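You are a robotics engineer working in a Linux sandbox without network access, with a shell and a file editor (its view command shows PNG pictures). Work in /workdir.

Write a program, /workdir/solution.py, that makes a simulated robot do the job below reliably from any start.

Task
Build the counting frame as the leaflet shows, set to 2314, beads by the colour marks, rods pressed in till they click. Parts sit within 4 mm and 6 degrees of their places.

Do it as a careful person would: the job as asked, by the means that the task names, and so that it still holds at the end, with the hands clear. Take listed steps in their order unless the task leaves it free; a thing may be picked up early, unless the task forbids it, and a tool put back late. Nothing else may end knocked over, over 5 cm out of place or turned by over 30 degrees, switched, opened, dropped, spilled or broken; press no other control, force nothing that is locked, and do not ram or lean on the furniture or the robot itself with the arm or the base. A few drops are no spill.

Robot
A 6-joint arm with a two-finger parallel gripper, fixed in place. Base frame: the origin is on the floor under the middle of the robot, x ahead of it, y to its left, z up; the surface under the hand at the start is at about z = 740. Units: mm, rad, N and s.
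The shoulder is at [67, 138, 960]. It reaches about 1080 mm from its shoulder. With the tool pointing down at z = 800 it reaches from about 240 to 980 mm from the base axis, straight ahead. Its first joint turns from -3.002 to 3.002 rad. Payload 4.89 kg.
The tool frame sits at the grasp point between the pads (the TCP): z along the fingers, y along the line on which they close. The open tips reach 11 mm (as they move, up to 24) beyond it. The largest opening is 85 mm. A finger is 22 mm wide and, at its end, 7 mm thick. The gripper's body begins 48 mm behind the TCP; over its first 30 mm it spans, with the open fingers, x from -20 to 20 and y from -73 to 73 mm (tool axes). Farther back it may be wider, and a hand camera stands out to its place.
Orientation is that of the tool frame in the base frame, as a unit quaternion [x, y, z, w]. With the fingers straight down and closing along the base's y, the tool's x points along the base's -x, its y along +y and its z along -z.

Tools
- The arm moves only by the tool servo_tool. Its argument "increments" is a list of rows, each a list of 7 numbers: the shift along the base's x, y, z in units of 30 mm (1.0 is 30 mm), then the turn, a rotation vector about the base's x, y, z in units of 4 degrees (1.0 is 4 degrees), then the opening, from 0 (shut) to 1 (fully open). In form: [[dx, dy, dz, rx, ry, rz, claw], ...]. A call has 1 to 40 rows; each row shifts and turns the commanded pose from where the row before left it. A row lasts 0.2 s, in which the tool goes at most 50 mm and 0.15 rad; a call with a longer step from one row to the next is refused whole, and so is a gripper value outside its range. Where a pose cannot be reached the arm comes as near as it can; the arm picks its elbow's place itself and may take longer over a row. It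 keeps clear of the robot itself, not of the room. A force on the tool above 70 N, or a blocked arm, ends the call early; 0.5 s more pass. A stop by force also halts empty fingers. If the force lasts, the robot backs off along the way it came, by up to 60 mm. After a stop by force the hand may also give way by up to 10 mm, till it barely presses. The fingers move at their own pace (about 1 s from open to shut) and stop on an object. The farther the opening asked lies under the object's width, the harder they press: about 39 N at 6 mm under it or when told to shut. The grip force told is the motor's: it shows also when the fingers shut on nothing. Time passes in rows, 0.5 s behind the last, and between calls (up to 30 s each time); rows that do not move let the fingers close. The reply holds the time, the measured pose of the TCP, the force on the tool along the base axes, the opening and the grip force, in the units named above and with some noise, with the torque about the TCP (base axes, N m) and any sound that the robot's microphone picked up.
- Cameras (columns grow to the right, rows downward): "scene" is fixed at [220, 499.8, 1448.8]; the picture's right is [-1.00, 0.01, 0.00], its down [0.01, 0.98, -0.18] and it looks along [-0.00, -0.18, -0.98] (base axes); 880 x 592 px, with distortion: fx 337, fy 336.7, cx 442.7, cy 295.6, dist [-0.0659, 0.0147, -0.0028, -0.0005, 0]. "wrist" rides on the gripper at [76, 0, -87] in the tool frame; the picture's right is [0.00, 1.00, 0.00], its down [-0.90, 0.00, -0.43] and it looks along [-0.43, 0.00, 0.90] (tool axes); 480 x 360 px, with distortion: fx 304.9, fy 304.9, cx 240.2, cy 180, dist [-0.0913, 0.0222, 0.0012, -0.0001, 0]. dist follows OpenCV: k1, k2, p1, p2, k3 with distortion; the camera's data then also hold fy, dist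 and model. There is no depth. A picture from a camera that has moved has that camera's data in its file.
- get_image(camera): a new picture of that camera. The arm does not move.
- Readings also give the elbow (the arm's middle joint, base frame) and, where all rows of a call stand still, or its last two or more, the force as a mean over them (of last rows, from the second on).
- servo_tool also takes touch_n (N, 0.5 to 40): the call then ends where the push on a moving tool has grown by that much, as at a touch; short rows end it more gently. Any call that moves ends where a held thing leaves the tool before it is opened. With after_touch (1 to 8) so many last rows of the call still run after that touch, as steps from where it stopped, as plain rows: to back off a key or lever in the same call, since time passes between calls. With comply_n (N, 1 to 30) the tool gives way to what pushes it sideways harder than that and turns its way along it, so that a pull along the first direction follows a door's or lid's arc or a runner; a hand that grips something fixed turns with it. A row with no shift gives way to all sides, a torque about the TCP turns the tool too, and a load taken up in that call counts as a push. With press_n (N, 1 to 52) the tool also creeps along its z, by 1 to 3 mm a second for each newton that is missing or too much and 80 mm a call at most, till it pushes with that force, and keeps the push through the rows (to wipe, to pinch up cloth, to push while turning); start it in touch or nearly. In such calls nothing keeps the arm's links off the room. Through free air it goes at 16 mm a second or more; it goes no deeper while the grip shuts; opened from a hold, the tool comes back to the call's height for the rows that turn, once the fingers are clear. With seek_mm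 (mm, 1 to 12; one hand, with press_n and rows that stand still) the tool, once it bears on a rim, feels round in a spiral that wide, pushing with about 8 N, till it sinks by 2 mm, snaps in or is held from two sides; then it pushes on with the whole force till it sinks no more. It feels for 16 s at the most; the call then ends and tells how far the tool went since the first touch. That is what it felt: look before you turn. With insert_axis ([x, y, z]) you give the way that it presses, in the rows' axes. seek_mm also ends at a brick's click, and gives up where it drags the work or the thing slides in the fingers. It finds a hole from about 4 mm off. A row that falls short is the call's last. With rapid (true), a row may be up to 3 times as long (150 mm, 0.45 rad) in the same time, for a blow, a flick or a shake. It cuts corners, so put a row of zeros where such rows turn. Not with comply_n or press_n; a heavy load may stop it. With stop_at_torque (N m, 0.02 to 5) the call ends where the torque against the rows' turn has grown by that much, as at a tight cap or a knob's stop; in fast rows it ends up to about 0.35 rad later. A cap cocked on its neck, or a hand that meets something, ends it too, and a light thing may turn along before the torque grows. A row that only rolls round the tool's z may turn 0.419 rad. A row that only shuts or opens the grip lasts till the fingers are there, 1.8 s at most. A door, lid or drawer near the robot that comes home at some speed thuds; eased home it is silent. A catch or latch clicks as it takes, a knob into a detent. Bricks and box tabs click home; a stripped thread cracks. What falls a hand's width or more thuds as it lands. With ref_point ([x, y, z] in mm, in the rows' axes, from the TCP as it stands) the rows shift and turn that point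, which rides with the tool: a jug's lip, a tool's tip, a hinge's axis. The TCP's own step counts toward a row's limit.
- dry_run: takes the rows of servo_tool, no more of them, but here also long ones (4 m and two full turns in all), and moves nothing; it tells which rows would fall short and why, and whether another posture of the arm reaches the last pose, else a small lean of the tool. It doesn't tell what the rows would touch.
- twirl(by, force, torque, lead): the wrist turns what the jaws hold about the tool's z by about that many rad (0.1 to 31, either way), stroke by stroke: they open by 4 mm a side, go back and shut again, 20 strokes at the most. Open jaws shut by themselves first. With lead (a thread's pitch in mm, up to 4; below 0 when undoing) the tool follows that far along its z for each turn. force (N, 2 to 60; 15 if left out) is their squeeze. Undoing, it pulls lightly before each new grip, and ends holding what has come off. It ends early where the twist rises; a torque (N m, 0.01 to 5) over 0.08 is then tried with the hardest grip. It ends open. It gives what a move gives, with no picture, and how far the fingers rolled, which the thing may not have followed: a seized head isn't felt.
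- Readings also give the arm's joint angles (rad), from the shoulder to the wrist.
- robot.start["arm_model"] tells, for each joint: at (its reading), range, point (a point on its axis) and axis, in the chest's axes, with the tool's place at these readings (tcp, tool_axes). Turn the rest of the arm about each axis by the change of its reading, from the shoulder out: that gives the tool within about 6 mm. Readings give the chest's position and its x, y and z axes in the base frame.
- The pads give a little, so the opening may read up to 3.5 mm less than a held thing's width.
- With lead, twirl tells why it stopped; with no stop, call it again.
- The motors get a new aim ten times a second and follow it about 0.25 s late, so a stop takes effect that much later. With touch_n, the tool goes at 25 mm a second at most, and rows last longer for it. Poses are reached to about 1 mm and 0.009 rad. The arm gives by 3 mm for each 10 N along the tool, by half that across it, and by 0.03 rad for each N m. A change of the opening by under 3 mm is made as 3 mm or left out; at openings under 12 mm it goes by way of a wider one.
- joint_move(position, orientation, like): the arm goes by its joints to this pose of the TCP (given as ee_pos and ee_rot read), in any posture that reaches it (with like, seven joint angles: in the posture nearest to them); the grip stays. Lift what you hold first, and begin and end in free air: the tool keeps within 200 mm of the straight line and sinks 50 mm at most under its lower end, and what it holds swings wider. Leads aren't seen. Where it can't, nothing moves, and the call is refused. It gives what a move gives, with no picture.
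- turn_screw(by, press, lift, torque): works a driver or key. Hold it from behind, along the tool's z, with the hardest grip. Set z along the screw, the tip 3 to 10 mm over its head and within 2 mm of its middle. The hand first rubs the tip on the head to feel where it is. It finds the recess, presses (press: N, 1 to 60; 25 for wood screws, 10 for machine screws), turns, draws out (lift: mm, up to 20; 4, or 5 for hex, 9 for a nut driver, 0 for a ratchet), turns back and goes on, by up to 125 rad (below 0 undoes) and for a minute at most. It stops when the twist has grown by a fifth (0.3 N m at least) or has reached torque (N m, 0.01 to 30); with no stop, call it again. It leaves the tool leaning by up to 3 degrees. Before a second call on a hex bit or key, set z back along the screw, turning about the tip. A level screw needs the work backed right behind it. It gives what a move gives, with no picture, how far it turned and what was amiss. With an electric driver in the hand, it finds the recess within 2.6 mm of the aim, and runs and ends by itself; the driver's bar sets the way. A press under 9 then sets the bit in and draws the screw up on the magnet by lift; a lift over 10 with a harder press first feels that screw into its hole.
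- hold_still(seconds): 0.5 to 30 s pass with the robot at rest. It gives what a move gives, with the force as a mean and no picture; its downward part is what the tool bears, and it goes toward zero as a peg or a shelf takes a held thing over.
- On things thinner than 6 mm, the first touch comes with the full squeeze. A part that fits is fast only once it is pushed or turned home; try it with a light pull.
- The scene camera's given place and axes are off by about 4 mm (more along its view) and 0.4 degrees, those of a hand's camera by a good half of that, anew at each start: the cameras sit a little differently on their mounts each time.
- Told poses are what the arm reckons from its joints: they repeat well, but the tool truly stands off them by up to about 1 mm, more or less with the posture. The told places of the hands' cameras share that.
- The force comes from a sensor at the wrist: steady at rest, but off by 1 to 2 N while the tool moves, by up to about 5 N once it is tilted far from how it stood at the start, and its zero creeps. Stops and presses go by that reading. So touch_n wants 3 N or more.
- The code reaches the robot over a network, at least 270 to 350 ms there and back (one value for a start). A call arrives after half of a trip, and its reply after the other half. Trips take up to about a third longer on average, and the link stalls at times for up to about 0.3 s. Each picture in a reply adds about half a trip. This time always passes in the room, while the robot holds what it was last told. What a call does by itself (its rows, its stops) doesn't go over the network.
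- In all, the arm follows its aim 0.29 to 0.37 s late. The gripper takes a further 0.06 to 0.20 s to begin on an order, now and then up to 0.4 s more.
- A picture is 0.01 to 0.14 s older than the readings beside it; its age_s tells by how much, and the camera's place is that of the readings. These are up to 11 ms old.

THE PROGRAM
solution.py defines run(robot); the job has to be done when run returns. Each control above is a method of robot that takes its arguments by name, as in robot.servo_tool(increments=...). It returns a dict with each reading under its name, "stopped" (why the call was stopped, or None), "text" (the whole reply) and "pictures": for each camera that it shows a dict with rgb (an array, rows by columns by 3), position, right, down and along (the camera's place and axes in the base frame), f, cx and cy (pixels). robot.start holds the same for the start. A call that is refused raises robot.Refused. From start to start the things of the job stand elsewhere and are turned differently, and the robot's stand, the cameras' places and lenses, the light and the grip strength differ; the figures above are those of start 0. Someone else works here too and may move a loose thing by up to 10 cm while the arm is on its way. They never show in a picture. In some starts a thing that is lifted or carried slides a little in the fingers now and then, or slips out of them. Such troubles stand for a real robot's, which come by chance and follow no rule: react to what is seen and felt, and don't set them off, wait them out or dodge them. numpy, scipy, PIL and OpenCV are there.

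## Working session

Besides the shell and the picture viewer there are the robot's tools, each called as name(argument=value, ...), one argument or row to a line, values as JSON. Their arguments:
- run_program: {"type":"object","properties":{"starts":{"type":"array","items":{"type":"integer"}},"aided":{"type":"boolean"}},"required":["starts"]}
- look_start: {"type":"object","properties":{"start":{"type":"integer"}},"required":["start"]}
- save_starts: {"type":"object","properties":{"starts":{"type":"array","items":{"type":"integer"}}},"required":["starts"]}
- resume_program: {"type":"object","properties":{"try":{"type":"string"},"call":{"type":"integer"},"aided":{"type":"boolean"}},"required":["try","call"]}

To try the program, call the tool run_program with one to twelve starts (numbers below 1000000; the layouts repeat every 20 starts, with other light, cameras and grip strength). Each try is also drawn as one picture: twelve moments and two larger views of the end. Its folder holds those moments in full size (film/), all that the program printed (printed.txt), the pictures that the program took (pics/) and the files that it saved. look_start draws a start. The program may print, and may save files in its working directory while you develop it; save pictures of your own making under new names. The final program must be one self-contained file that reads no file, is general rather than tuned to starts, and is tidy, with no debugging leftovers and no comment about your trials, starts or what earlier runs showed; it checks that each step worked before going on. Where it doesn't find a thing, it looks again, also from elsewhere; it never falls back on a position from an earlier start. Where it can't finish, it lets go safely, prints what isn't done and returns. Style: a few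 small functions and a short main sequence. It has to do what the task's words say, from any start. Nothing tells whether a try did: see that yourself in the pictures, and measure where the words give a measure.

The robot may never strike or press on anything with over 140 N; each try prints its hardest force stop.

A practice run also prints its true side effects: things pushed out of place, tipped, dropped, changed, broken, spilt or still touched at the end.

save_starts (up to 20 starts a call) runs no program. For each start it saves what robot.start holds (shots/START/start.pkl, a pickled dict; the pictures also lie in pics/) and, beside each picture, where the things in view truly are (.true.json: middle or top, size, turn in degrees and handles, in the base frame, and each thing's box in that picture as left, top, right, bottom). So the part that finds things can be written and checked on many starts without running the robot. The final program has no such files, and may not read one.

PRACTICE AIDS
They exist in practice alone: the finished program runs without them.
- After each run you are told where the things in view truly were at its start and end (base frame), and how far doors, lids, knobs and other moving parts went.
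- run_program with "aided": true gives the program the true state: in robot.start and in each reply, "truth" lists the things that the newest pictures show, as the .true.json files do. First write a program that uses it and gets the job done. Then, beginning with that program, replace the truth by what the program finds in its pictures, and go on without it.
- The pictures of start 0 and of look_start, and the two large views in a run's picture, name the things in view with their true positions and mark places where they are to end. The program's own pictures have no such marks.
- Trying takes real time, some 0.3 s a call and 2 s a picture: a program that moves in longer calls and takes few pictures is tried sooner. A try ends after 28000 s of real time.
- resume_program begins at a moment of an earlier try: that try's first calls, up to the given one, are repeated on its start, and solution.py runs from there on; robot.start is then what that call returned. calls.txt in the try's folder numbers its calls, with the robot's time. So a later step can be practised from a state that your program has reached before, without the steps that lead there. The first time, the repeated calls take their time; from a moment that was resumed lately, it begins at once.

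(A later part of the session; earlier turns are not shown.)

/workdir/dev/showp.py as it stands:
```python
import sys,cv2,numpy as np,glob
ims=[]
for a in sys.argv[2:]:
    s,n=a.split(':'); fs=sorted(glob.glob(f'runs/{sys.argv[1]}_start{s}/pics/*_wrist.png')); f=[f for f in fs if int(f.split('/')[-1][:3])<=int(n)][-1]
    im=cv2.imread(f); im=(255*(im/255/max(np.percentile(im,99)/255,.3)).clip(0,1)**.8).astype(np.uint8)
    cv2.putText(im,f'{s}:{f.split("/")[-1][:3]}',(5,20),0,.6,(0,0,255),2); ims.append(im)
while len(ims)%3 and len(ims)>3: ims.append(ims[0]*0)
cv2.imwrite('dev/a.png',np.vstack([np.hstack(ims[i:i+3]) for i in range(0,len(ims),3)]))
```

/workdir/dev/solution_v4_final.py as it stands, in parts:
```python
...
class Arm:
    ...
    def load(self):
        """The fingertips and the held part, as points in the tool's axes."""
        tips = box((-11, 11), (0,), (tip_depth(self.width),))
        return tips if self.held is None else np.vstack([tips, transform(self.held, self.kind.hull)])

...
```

```bash
cd /workdir && python3 - <<'E'
import json,glob,os
for s in (320,324,326,337,331,339):
    print('==',s)
    out=[]
    for f in sorted(glob.glob(f'runs/044_start{s}/pics/*wrist*.json')):
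        if 'true' in f: continue
        j=json.load(open(f))
        p=j.get('position')
        out.append(f"{os.path.basename(f)[:3]}:({p[0]:.0f},{p[1]:.0f},{p[2]:.0f})")
    print(' '.join(out))
E
```

```text
== 320
000:(-85,583,1113) 002:(383,453,1067) 005:(399,468,1038) 007:(353,422,946) 010:(506,468,958) 012:(401,468,947) 015:(400,575,958) 017:(444,513,1007) 021:(143,568,1167) 024:(319,389,1168) 026:(495,213,1168) 029:(242,614,1058) 032:(258,632,999) 041:(299,502,1004) 059:(204,651,1057) 063:(222,668,999) 073:(342,456,1003) 089:(278,650,1057) 092:(295,669,999) 102:(386,413,1004) 119:(242,688,1057) 122:(258,706,999) 131:(431,368,1004) 148:(63,557,1057) 151:(82,576,910) 159:(264,574,1031) 170:(326,461,1052) 172:(560,353,1058) 175:(580,374,902) 184:(264,573,1031) 193:(326,461,1053) 195:(418,213,1058) 198:(434,235,902) 206:(308,529,1031) 214:(348,441,1052) 216:(145,596,1058) 219:(153,599,894) 223:(144,596,1058) 225:(90,553,1058) 228:(111,572,901) 236:(308,529,1032) 243:(348,438,1053) 246:(633,153,1058) 249:(656,141,891) 258:(309,530,1032) 260:(308,531,1024) 270:(347,439,1052) 272:(699,229,1058) 275:(724,248,902) 284:(459,378,1031) 292:(370,416,1053) 294:(141,474,1058) 298:(160,491,910) 305:(501,334,1031) 315:(393,395,1052) 317:(522,152,1057) 320:(540,172,910) 328:(502,333,1032) 337:(391,396,1052) 339:(192,531,1058) 342:(209,550,910) 351:(502,334,1031) 359:(392,395,1052) 361:(489,282,1057) 364:(515,275,893) 372:(503,334,1032) 380:(391,395,1052) 382:(271,365,1057) 385:(269,502,912) 392:(291,525,1032)
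== 324
000:(-64,559,1168) 002:(489,425,1068) 005:(498,427,1037) 007:(452,382,946) 010:(606,427,956) 012:(498,427,947) 015:(498,534,958) 017:(544,473,1007) 021:(247,528,1167) 024:(424,351,1166) 026:(600,175,1167) 029:(346,576,1058) 032:(364,593,999) 041:(403,462,1003) 057:(310,614,1058) 061:(329,631,1001) 077:(249,528,1167) 079:(424,351,1167) 082:(601,174,1167) 084:(734,152,1166) 087:(593,336,1167) 089:(410,521,1168) 092:(206,640,1166) 094:(185,465,1168) 097:(360,288,1168) 099:(536,111,1167) 102:(382,614,1056) 105:(400,630,999) 114:(447,418,1003) 131:(346,651,1056) 134:(364,667,999) 142:(492,374,1003) 157:(247,528,1168) 160:(424,351,1166) 162:(600,174,1167) 164:(309,613,1056) 168:(327,631,1000) 177:(534,331,1002) 208:(184,500,1058) 211:(204,520,902) 219:(369,535,1031) 229:(430,422,1052) 231:(663,316,1057) 234:(672,322,892) 243:(369,534,1031) 252:(430,422,1052) 254:(523,176,1057) 257:(539,198,902) 265:(413,490,1031) 275:(452,402,1053) 277:(248,558,1056) 280:(267,575,901) 289:(413,491,1030) 296:(452,401,1051) 298:(691,182,1057) 302:(712,199,901) 310:(412,491,1030) 320:(451,400,1052) 322:(817,234,1057) 325:(845,250,902) 334:(563,340,1031) 341:(474,378,1054) 343:(245,433,1056) 346:(265,453,901) 354:(606,296,1031) 363:(496,357,1051) 366:(297,496,1058) 369:(315,513,902) 377:(608,297,1031) 387:(496,357,1051) 389:(620,66,1057) 392:(637,83,902) 397:(496,357,1052) 399:(619,64,1056) 402:(615,138,902) 411:(607,295,1030) 413:(609,296,1037) 422:(496,358,1052) 425:(592,245,1057) 428:(629,253,902) 436:(607,295,1031) 445:(496,356,1052) 448:(378,325,1057) 451:(374,464,911) 470:(487,415,1067) 472:(248,528,1166) 474:(423,352,1166) 476:(600,175,1168) 478:(378,327,1056) 481:(546,309,911) 488:(557,324,1033)
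== 326
000:(59,410,1125) 002:(494,412,1066) 005:(505,427,1036) 007:(458,382,947) 010:(611,428,957) 012:(504,428,947) 015:(506,535,958) 017:(550,473,1007) 021:(247,529,1167) 024:(425,351,1166) 026:(601,174,1167) 029:(345,576,1056) 032:(364,594,998) 041:(403,463,1002) 059:(309,612,1057) 063:(327,631,998) 073:(447,419,1002) 090:(382,613,1056) 093:(401,630,998) 103:(490,375,1002) 121:(345,650,1056) 124:(363,668,998) 133:(536,331,1002) 148:(183,499,1056) 151:(203,520,903) 159:(369,536,1030) 169:(430,423,1050) 171:(664,316,1056) 175:(685,336,901) 184:(369,535,1030) 192:(429,423,1050) 194:(523,177,1057) 197:(539,198,901) 205:(413,491,1030) 215:(452,402,1051) 217:(241,584,1056) 220:(241,674,902) 226:(452,401,1051) 228:(255,579,1055) 231:(260,601,902) 240:(413,491,1029) 250:(454,401,1051) 252:(721,196,1057) 255:(798,264,925) 265:(452,400,1051) 267:(467,293,1055) 269:(542,224,1056) 273:(556,244,901) 280:(412,490,1030) 282:(412,493,1026) 290:(453,401,1052) 292:(812,221,1056) 295:(842,237,902) 304:(564,340,1031) 312:(475,379,1051) 315:(246,435,1056) 318:(266,455,902) 324:(496,357,1051) 326:(245,434,1057) 329:(244,508,902) 337:(608,296,1030) 347:(496,358,1050) 349:(299,494,1056) 352:(315,513,902) 359:(608,297,1030) 369:(496,358,1050) 371:(599,86,1055) 374:(621,105,902) 381:(608,296,1030) 391:(496,358,1051) 393:(593,245,1056) 396:(602,281,901) 405:(496,358,1051) 407:(591,241,1056) 410:(609,250,902) 418:(608,296,1030) 426:(497,358,1051) 428:(376,327,1055) 431:(374,463,912) 438:(395,489,1029)
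== 337
000:(-28,537,1170) 002:(451,322,1068) 005:(466,326,1037) 007:(420,279,946) 010:(573,325,957) 012:(466,324,947) 015:(466,432,957) 017:(511,371,1008) 021:(212,426,1167) 024:(390,249,1168) 026:(566,71,1166) 029:(310,474,1058) 032:(331,492,1000) 041:(368,360,1004) 059:(275,510,1057) 063:(291,527,999) 073:(412,316,1002) 090:(348,510,1058) 094:(366,527,998) 103:(456,272,1004) 153:(456,273,1004) 155:(452,266,997) 157:(459,275,1000) 172:(312,548,1057) 176:(329,564,998) 185:(500,228,1003) 199:(103,376,1057) 203:(98,366,882) 210:(334,432,1031) 218:(396,321,1052) 221:(629,213,1057) 224:(651,233,901) 233:(334,432,1030) 242:(396,320,1052) 244:(488,73,1058) 247:(504,96,902) 255:(379,388,1031) 262:(418,299,1052) 265:(214,456,1057) 268:(232,473,902) 276:(379,388,1031) 285:(418,298,1052) 287:(656,57,1057) 291:(723,138,924) 299:(378,389,1031) 308:(417,299,1053) 310:(773,150,1058) 313:(800,168,902) 322:(529,237,1030) 331:(440,278,1052) 334:(212,330,1056) 337:(232,352,902) 344:(573,195,1030) 354:(462,254,1051) 356:(263,391,1057) 359:(282,411,902) 368:(574,194,1030) 375:(461,255,1052) 377:(559,142,1057) 380:(595,151,902) 389:(573,194,1031) 397:(461,254,1051) 399:(605,12,1058) 403:(674,93,924) 410:(572,193,1031) 418:(462,255,1052) 420:(341,224,1057) 423:(339,360,911) 430:(360,384,1031) 432:(360,385,1031)
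== 331
000:(478,81,1149) 002:(416,422,1067) 005:(430,431,1037) 007:(382,386,945) 010:(537,432,957) 012:(429,432,947) 015:(429,538,956) 017:(475,476,1008) 021:(176,530,1167) 024:(353,354,1166) 026:(529,178,1166) 029:(275,578,1056) 032:(292,596,1000) 041:(332,464,1003) 060:(238,615,1056) 064:(256,632,999) 074:(376,422,1002) 091:(312,616,1057) 095:(330,633,999) 104:(421,377,1003) 121:(274,653,1057) 125:(292,670,999) 134:(464,335,1003) 148:(112,503,1056) 152:(130,520,910) 160:(297,537,1030) 168:(359,426,1050) 170:(594,319,1057) 173:(599,323,892) 183:(298,538,1030) 193:(360,425,1051) 195:(452,179,1057) 198:(468,201,902) 206:(341,492,1031) 214:(380,404,1051) 216:(179,562,1057) 219:(196,579,901) 228:(342,493,1030) 236:(381,404,1051) 238:(685,124,1058) 241:(702,142,902) 250:(341,494,1030) 258:(379,404,1051) 260:(720,184,1056) 263:(750,198,901) 272:(493,344,1031) 282:(403,383,1050) 284:(175,438,1058) 287:(194,458,902) 294:(536,300,1031) 303:(425,360,1051) 305:(519,139,1057) 308:(537,155,909) 316:(537,299,1030) 326:(425,360,1051) 328:(224,497,1057) 331:(231,503,892) 339:(536,299,1030) 347:(424,360,1051) 349:(524,248,1057) 352:(539,265,909) 360:(536,298,1030) 370:(426,360,1052) 372:(306,331,1056) 375:(302,466,910) 383:(323,489,1030)
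== 339
000:(345,235,1142) 002:(526,314,1066) 004:(541,326,1037) 007:(494,280,946) 009:(647,326,957) 012:(540,327,947) 014:(539,434,956) 017:(586,373,1008) 021:(284,425,1167) 023:(462,248,1166) 026:(637,71,1166) 029:(382,473,1056) 032:(402,490,999) 041:(440,359,1003) 059:(346,508,1056) 063:(363,528,1000) 073:(484,315,1002) 088:(419,511,1057) 091:(437,527,999) 101:(528,272,1003) 117:(382,547,1057) 121:(400,564,999) 130:(572,229,1003) 145:(185,398,1056) 148:(203,417,910) 156:(405,432,1030) 167:(468,320,1051) 169:(701,213,1057) 172:(719,231,910) 181:(406,432,1030) 191:(467,320,1052) 194:(560,73,1056) 197:(576,93,901) 205:(449,387,1030) 213:(487,298,1050) 215:(281,476,1057) 218:(279,567,902) 226:(448,388,1030) 234:(489,297,1051) 236:(734,-13,1056) 239:(747,5,902) 248:(450,387,1031) 258:(488,299,1051) 260:(823,152,1057) 263:(853,253,911) 272:(606,230,1024) 281:(510,277,1051) 284:(283,331,1057) 287:(302,352,902) 294:(644,193,1031) 296:(645,192,1026) 304:(533,254,1051) 306:(332,390,1057) 309:(350,408,910) 318:(644,192,1030) 326:(533,254,1052) 328:(627,32,1057) 332:(644,50,910) 339:(644,193,1030) 347:(533,253,1051) 349:(630,143,1056) 352:(624,170,894) 360:(645,194,1031) 370:(532,253,1052) 372:(413,224,1056) 375:(411,360,912) 378:(426,212,1056) 380:(385,296,1057) 383:(367,440,911) 391:(431,384,1031)
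```

```bash
cd /workdir && sed -n '55,80p' runs/044_start324/calls.txt | cut -c1-260; echo ...; sed -n '415,458p' runs/044_start324/calls.txt | cut -c1-260; python3 dev/showp.py 044 324:61 324:164 324:177 324:451 324:478 324:488
```

```text
55 106.8 s servo_tool
56 108.0 s servo_tool
57 112.2 s servo_tool
58 113.6 s servo_tool
59 117.5 s servo_tool
60 117.9 s get_image
61 121.9 s servo_tool
62 122.3 s get_image
63 126.1 s servo_tool
64 126.5 s get_image
65 129.4 s servo_tool
66 129.8 s get_image
67 133.3 s servo_tool
68 133.7 s get_image
69 137.2 s servo_tool
70 137.6 s get_image
71 141.4 s servo_tool
72 141.8 s get_image
73 145.1 s servo_tool
74 145.5 s get_image
75 149.2 s servo_tool
76 149.7 s get_image
77 153.6 s servo_tool
78 154.0 s get_image
79 159.5 s servo_tool
80 159.9 s get_image
...
415 815.8 s servo_tool
416 817.3 s servo_tool
417 821.1 s servo_tool
418 821.5 s get_image
419 824.6 s servo_tool
420 825.0 s get_image
421 827.9 s servo_tool
422 828.4 s get_image
423 831.4 s servo_tool
424 831.8 s get_image
425 838.5 s servo_tool
426 838.9 s get_image
427 843.0 s servo_tool
428 844.9 s servo_tool
429 845.3 s get_image
430 848.7 s servo_tool
431 850.7 s servo_tool
432 852.3 s servo_tool
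433 853.5 s servo_tool
434 854.7 s servo_tool
435 856.6 s servo_tool
436 857.0 s get_image
437 859.7 s servo_tool
438 860.9 s servo_tool
439 862.1 s servo_tool
440 863.4 s servo_tool
441 866.0 s servo_tool
442 867.8 s servo_tool
443 869.2 s servo_tool
444 875.5 s servo_tool
445 876.8 s servo_tool
446 878.0 s servo_tool
447 879.2 s servo_tool
448 880.5 s servo_tool
449 884.5 s servo_tool
450 886.9 s servo_tool
451 888.1 s servo_tool
452 890.1 s servo_tool
453 891.3 s servo_tool
454 892.5 s servo_tool
455 896.6 s servo_tool
456 898.9 s servo_tool
457 900.0 s servo_tool
458 903.9 s servo_tool
```

View /workdir/dev/a.png

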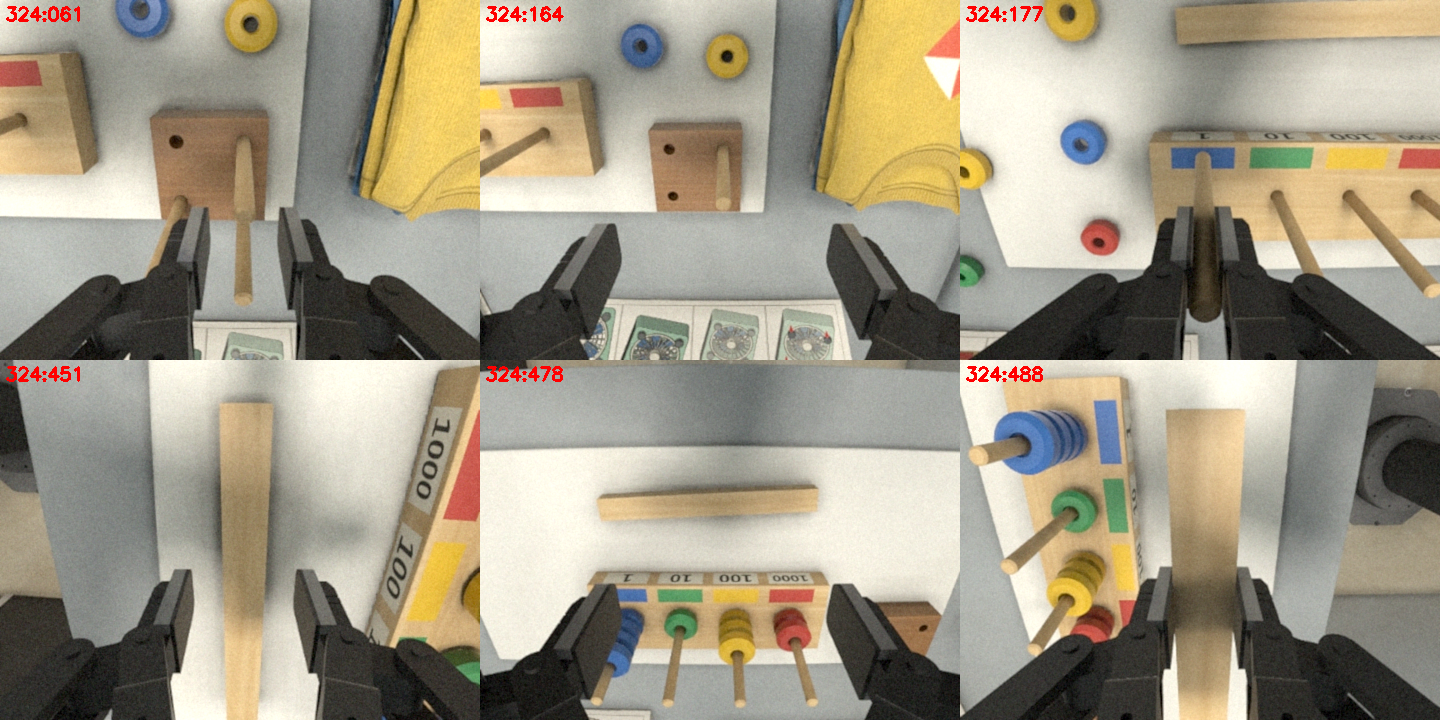

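```bash
cd /workdir && python3 dev/showp.py 044 326:426 331:370 339:370 326:255 326:269 326:329 337:103 337:153 337:157 && cp dev/a.png dev/chk044.png
```

```text
(no output)
```

View /workdir/dev/chk044.png

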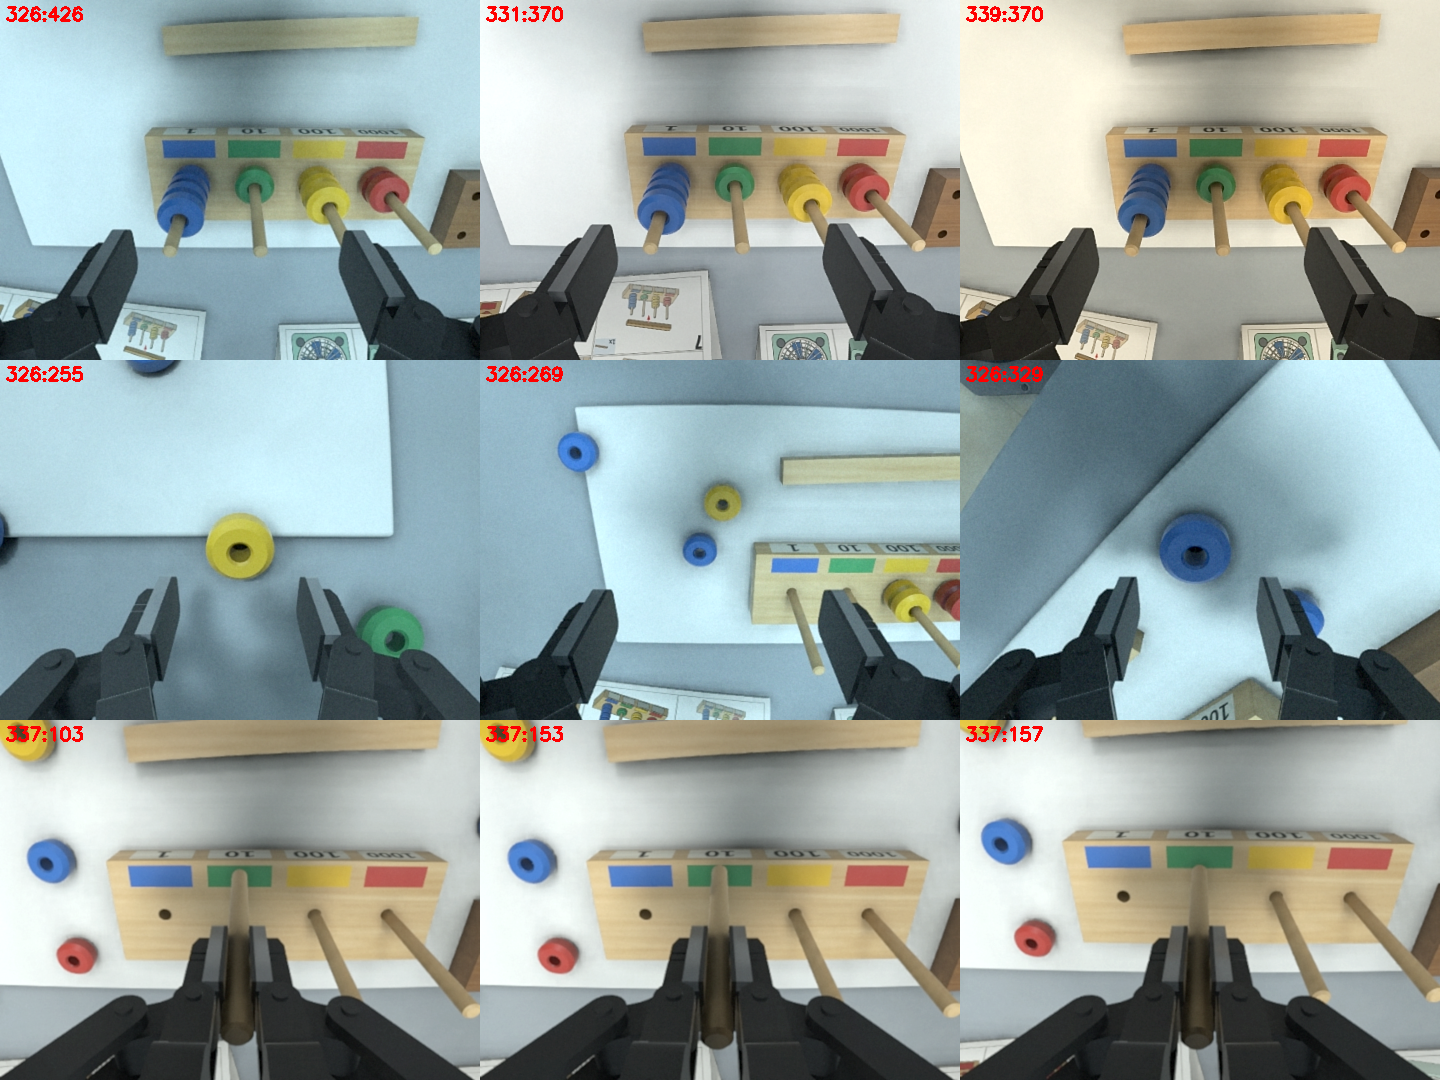

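View /workdir/runs/044_start324/film.png

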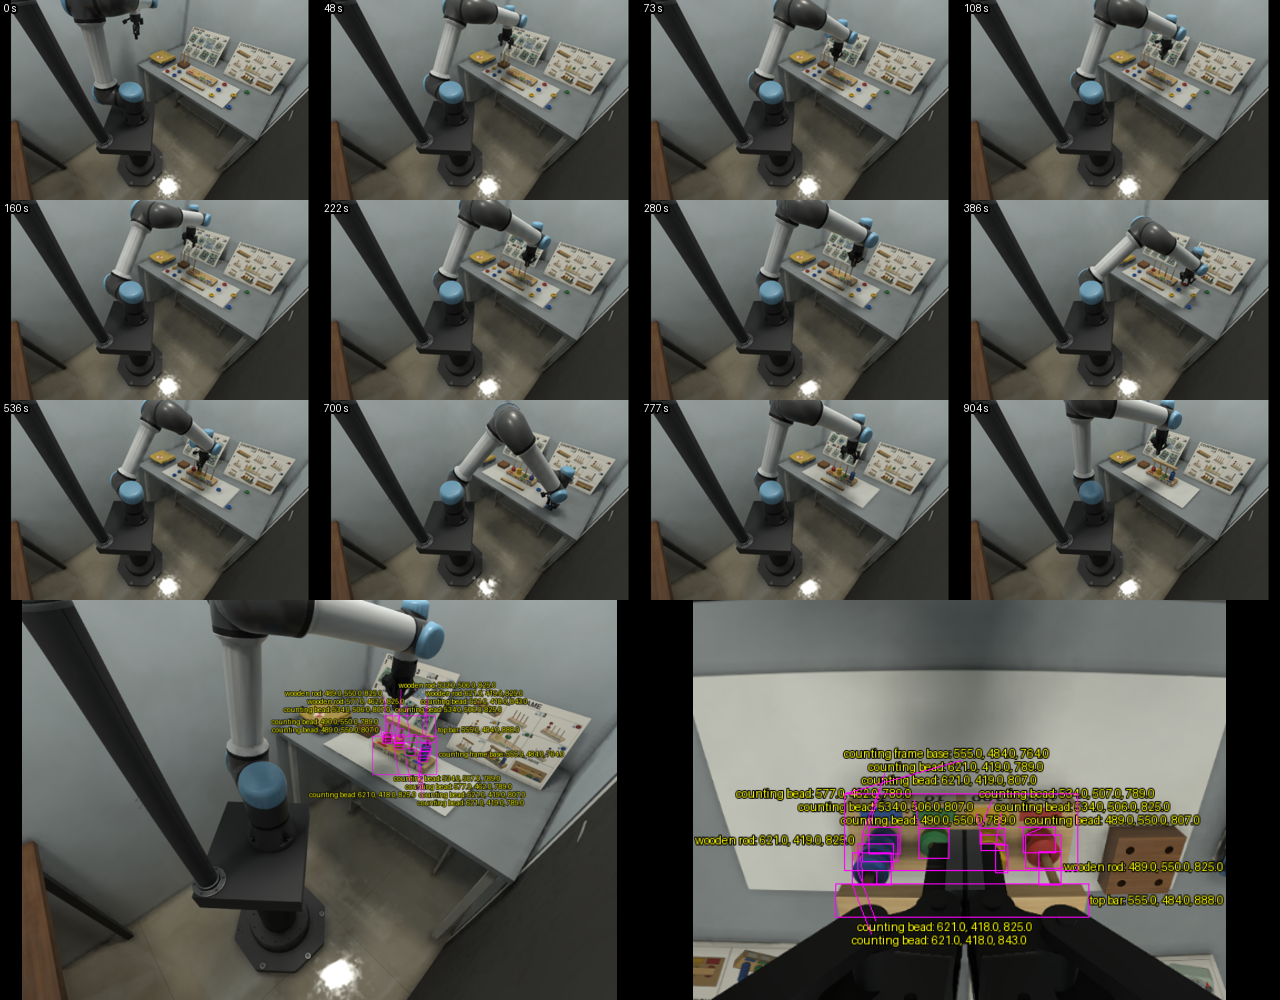

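View /workdir/runs/044_start326/film.png

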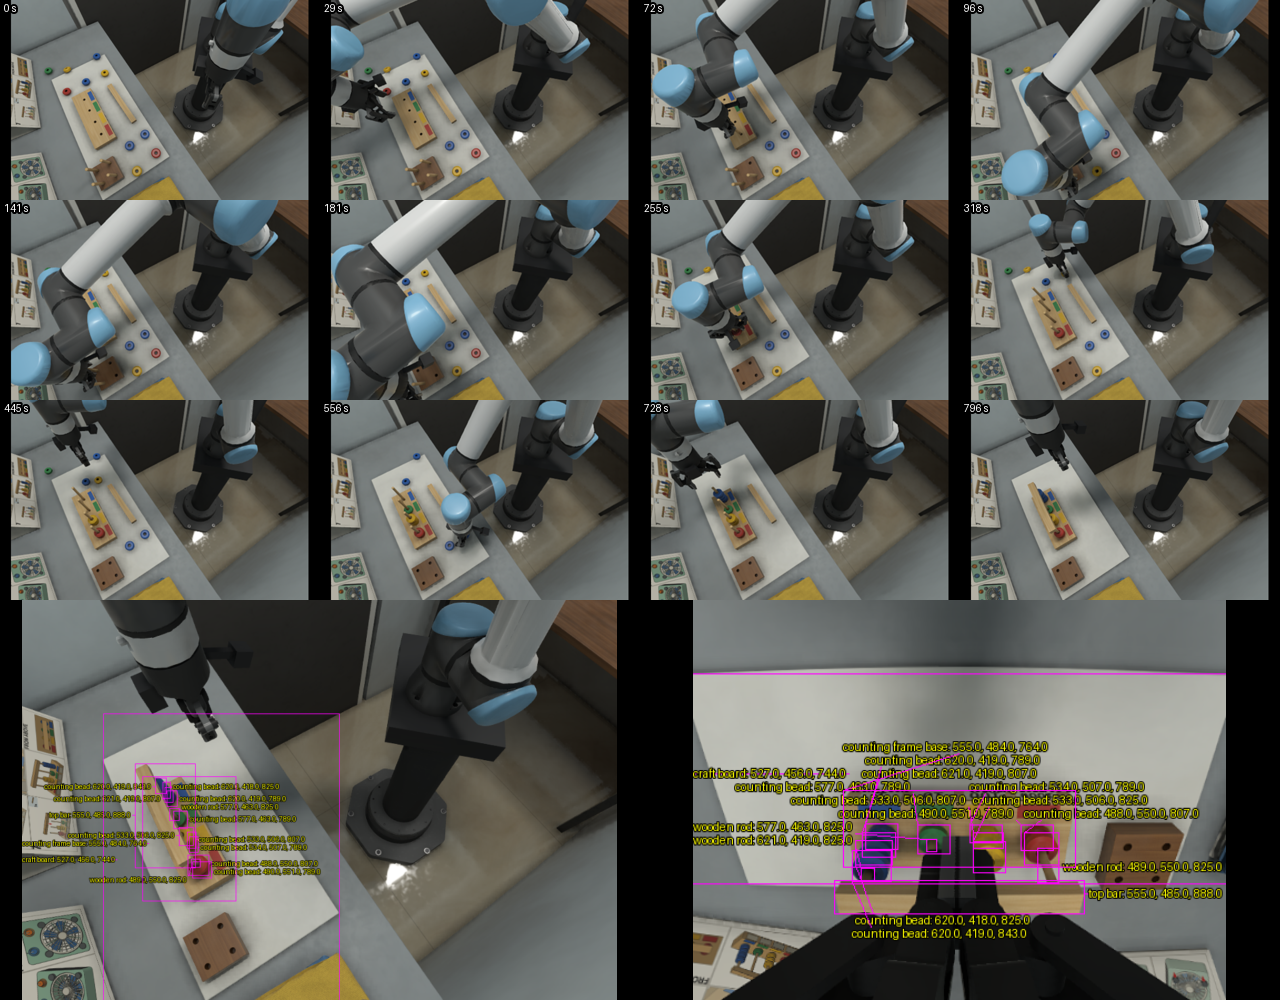

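```bash
cd /workdir && python3 -m py_compile solution.py && cmp solution.py runs/044_start324/solution.py && echo "same as run" && grep -nE "open\(|truth|imwrite|pickle|np\.load" solution.py; sed -n '1,30p' solution.py; tail -45 solution.py
```

```text
same as run
"""Build the counting frame: four rods, the beads for 2314, then the top bar.

Every part is measured by fitting its outline to the wrist camera's picture: where it lies, and
again in the fingers before it is fitted. Poses are 4 x 4 matrices; units are mm, degrees and N.
The frame's axes start in the middle of the base's top: x along the holes, y away from the marks.
"""
import copy
import itertools
import re
from collections import defaultdict
from contextlib import suppress

import cv2
import numpy as np
from scipy.spatial.transform import Rotation

COUNTS = {"red": 2, "yellow": 3, "green": 1, "blue": 4}     # thousands, hundreds, tens, ones
HOLES = {"red": -93.0, "yellow": -31.0, "green": 31.0, "blue": 93.0}
MARK_Y = -34.0
ROD_LENGTH, BEAD_HEIGHT, BAR_HEIGHT = 130.0, 18.0, 18.0
BOARD_HEIGHT, BASE_HEIGHT, HOLDER_HEIGHT = 8.0, 32.0, 30.0
HOLE_DEPTH, SLOT_DEPTH, BAR_HOLE_DEPTH = 20.0, 22.0, 11.0   # in the base, the holder and the bar
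ROD_TOP = ROD_LENGTH - HOLE_DEPTH
BAR_TOP = ROD_TOP - BAR_HOLE_DEPTH + BAR_HEIGHT
TABLE_Z = 740.0
BOARD_Z = TABLE_Z + BOARD_HEIGHT
BASE_Z = BOARD_Z + BASE_HEIGHT

SHOULDER_AXIS, CAMERA_IN_TOOL = (60.0, 0.0, 960.0), (75.7, 0.0, -86.7)
FULL_OPENING = 85.0


def recover_bar(work):
    """See to it that the bar lies where it can be taken."""
    marks = transform(work.frame, box(HOLES.values(), (MARK_Y,), (0,)))
    if work.view_from(0, -20, 200).shows("wood", marks) > 0.4:
        push_past_base(work, BAR, work.at(0, MARK_Y, 0))
    work.survey(SURVEYS[0])
    if len(work.failed) > 1 or not work.leads[BAR]:
        persevere(rescue, work, BAR)


def set_bar(work):
    """Put the bar on the rods, and feel that both its ends are down."""
    with suppress(Lost):
        fit_bar(work)
    heights = [tap(work, x, BAR_TOP, 6) for x in (-78, 78)]
    if any(height is None or abs(height - BAR_TOP) > 3 for height in heights):
        recover_bar(work)
        raise Retry("the bar is not down on the rods")


def withdraw(work):
    """Leave the hand empty, and clear of the work."""
    if work.arm.held is not None:
        put_down(work)
    if work.frame is not None:
        work.arm.travel(work.at(0, -140, 260) @ hand())


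def run(robot):
    work = Work(Arm(robot))
    steps = [("finding the base", find_base)]
    steps += [(f"the {colour} rod", set_rod, colour) for colour in HOLES]
    steps += [(f"{colour} bead {n}", add_bead, colour, n)
              for colour, count in COUNTS.items() for n in range(1, count + 1)]
    steps += [("the top bar", set_bar)]
    for done, (_, step, *arguments) in enumerate(steps):
        try:
            persevere(step, work, *arguments)
        except (GiveUp, robot.Refused) as reason:
            print(f"Stopped: {reason}. Not done: {', '.join(name for name, *_ in steps[done:])}.")
            break
    with suppress(GiveUp, robot.Refused):
        persevere(withdraw, work)
```

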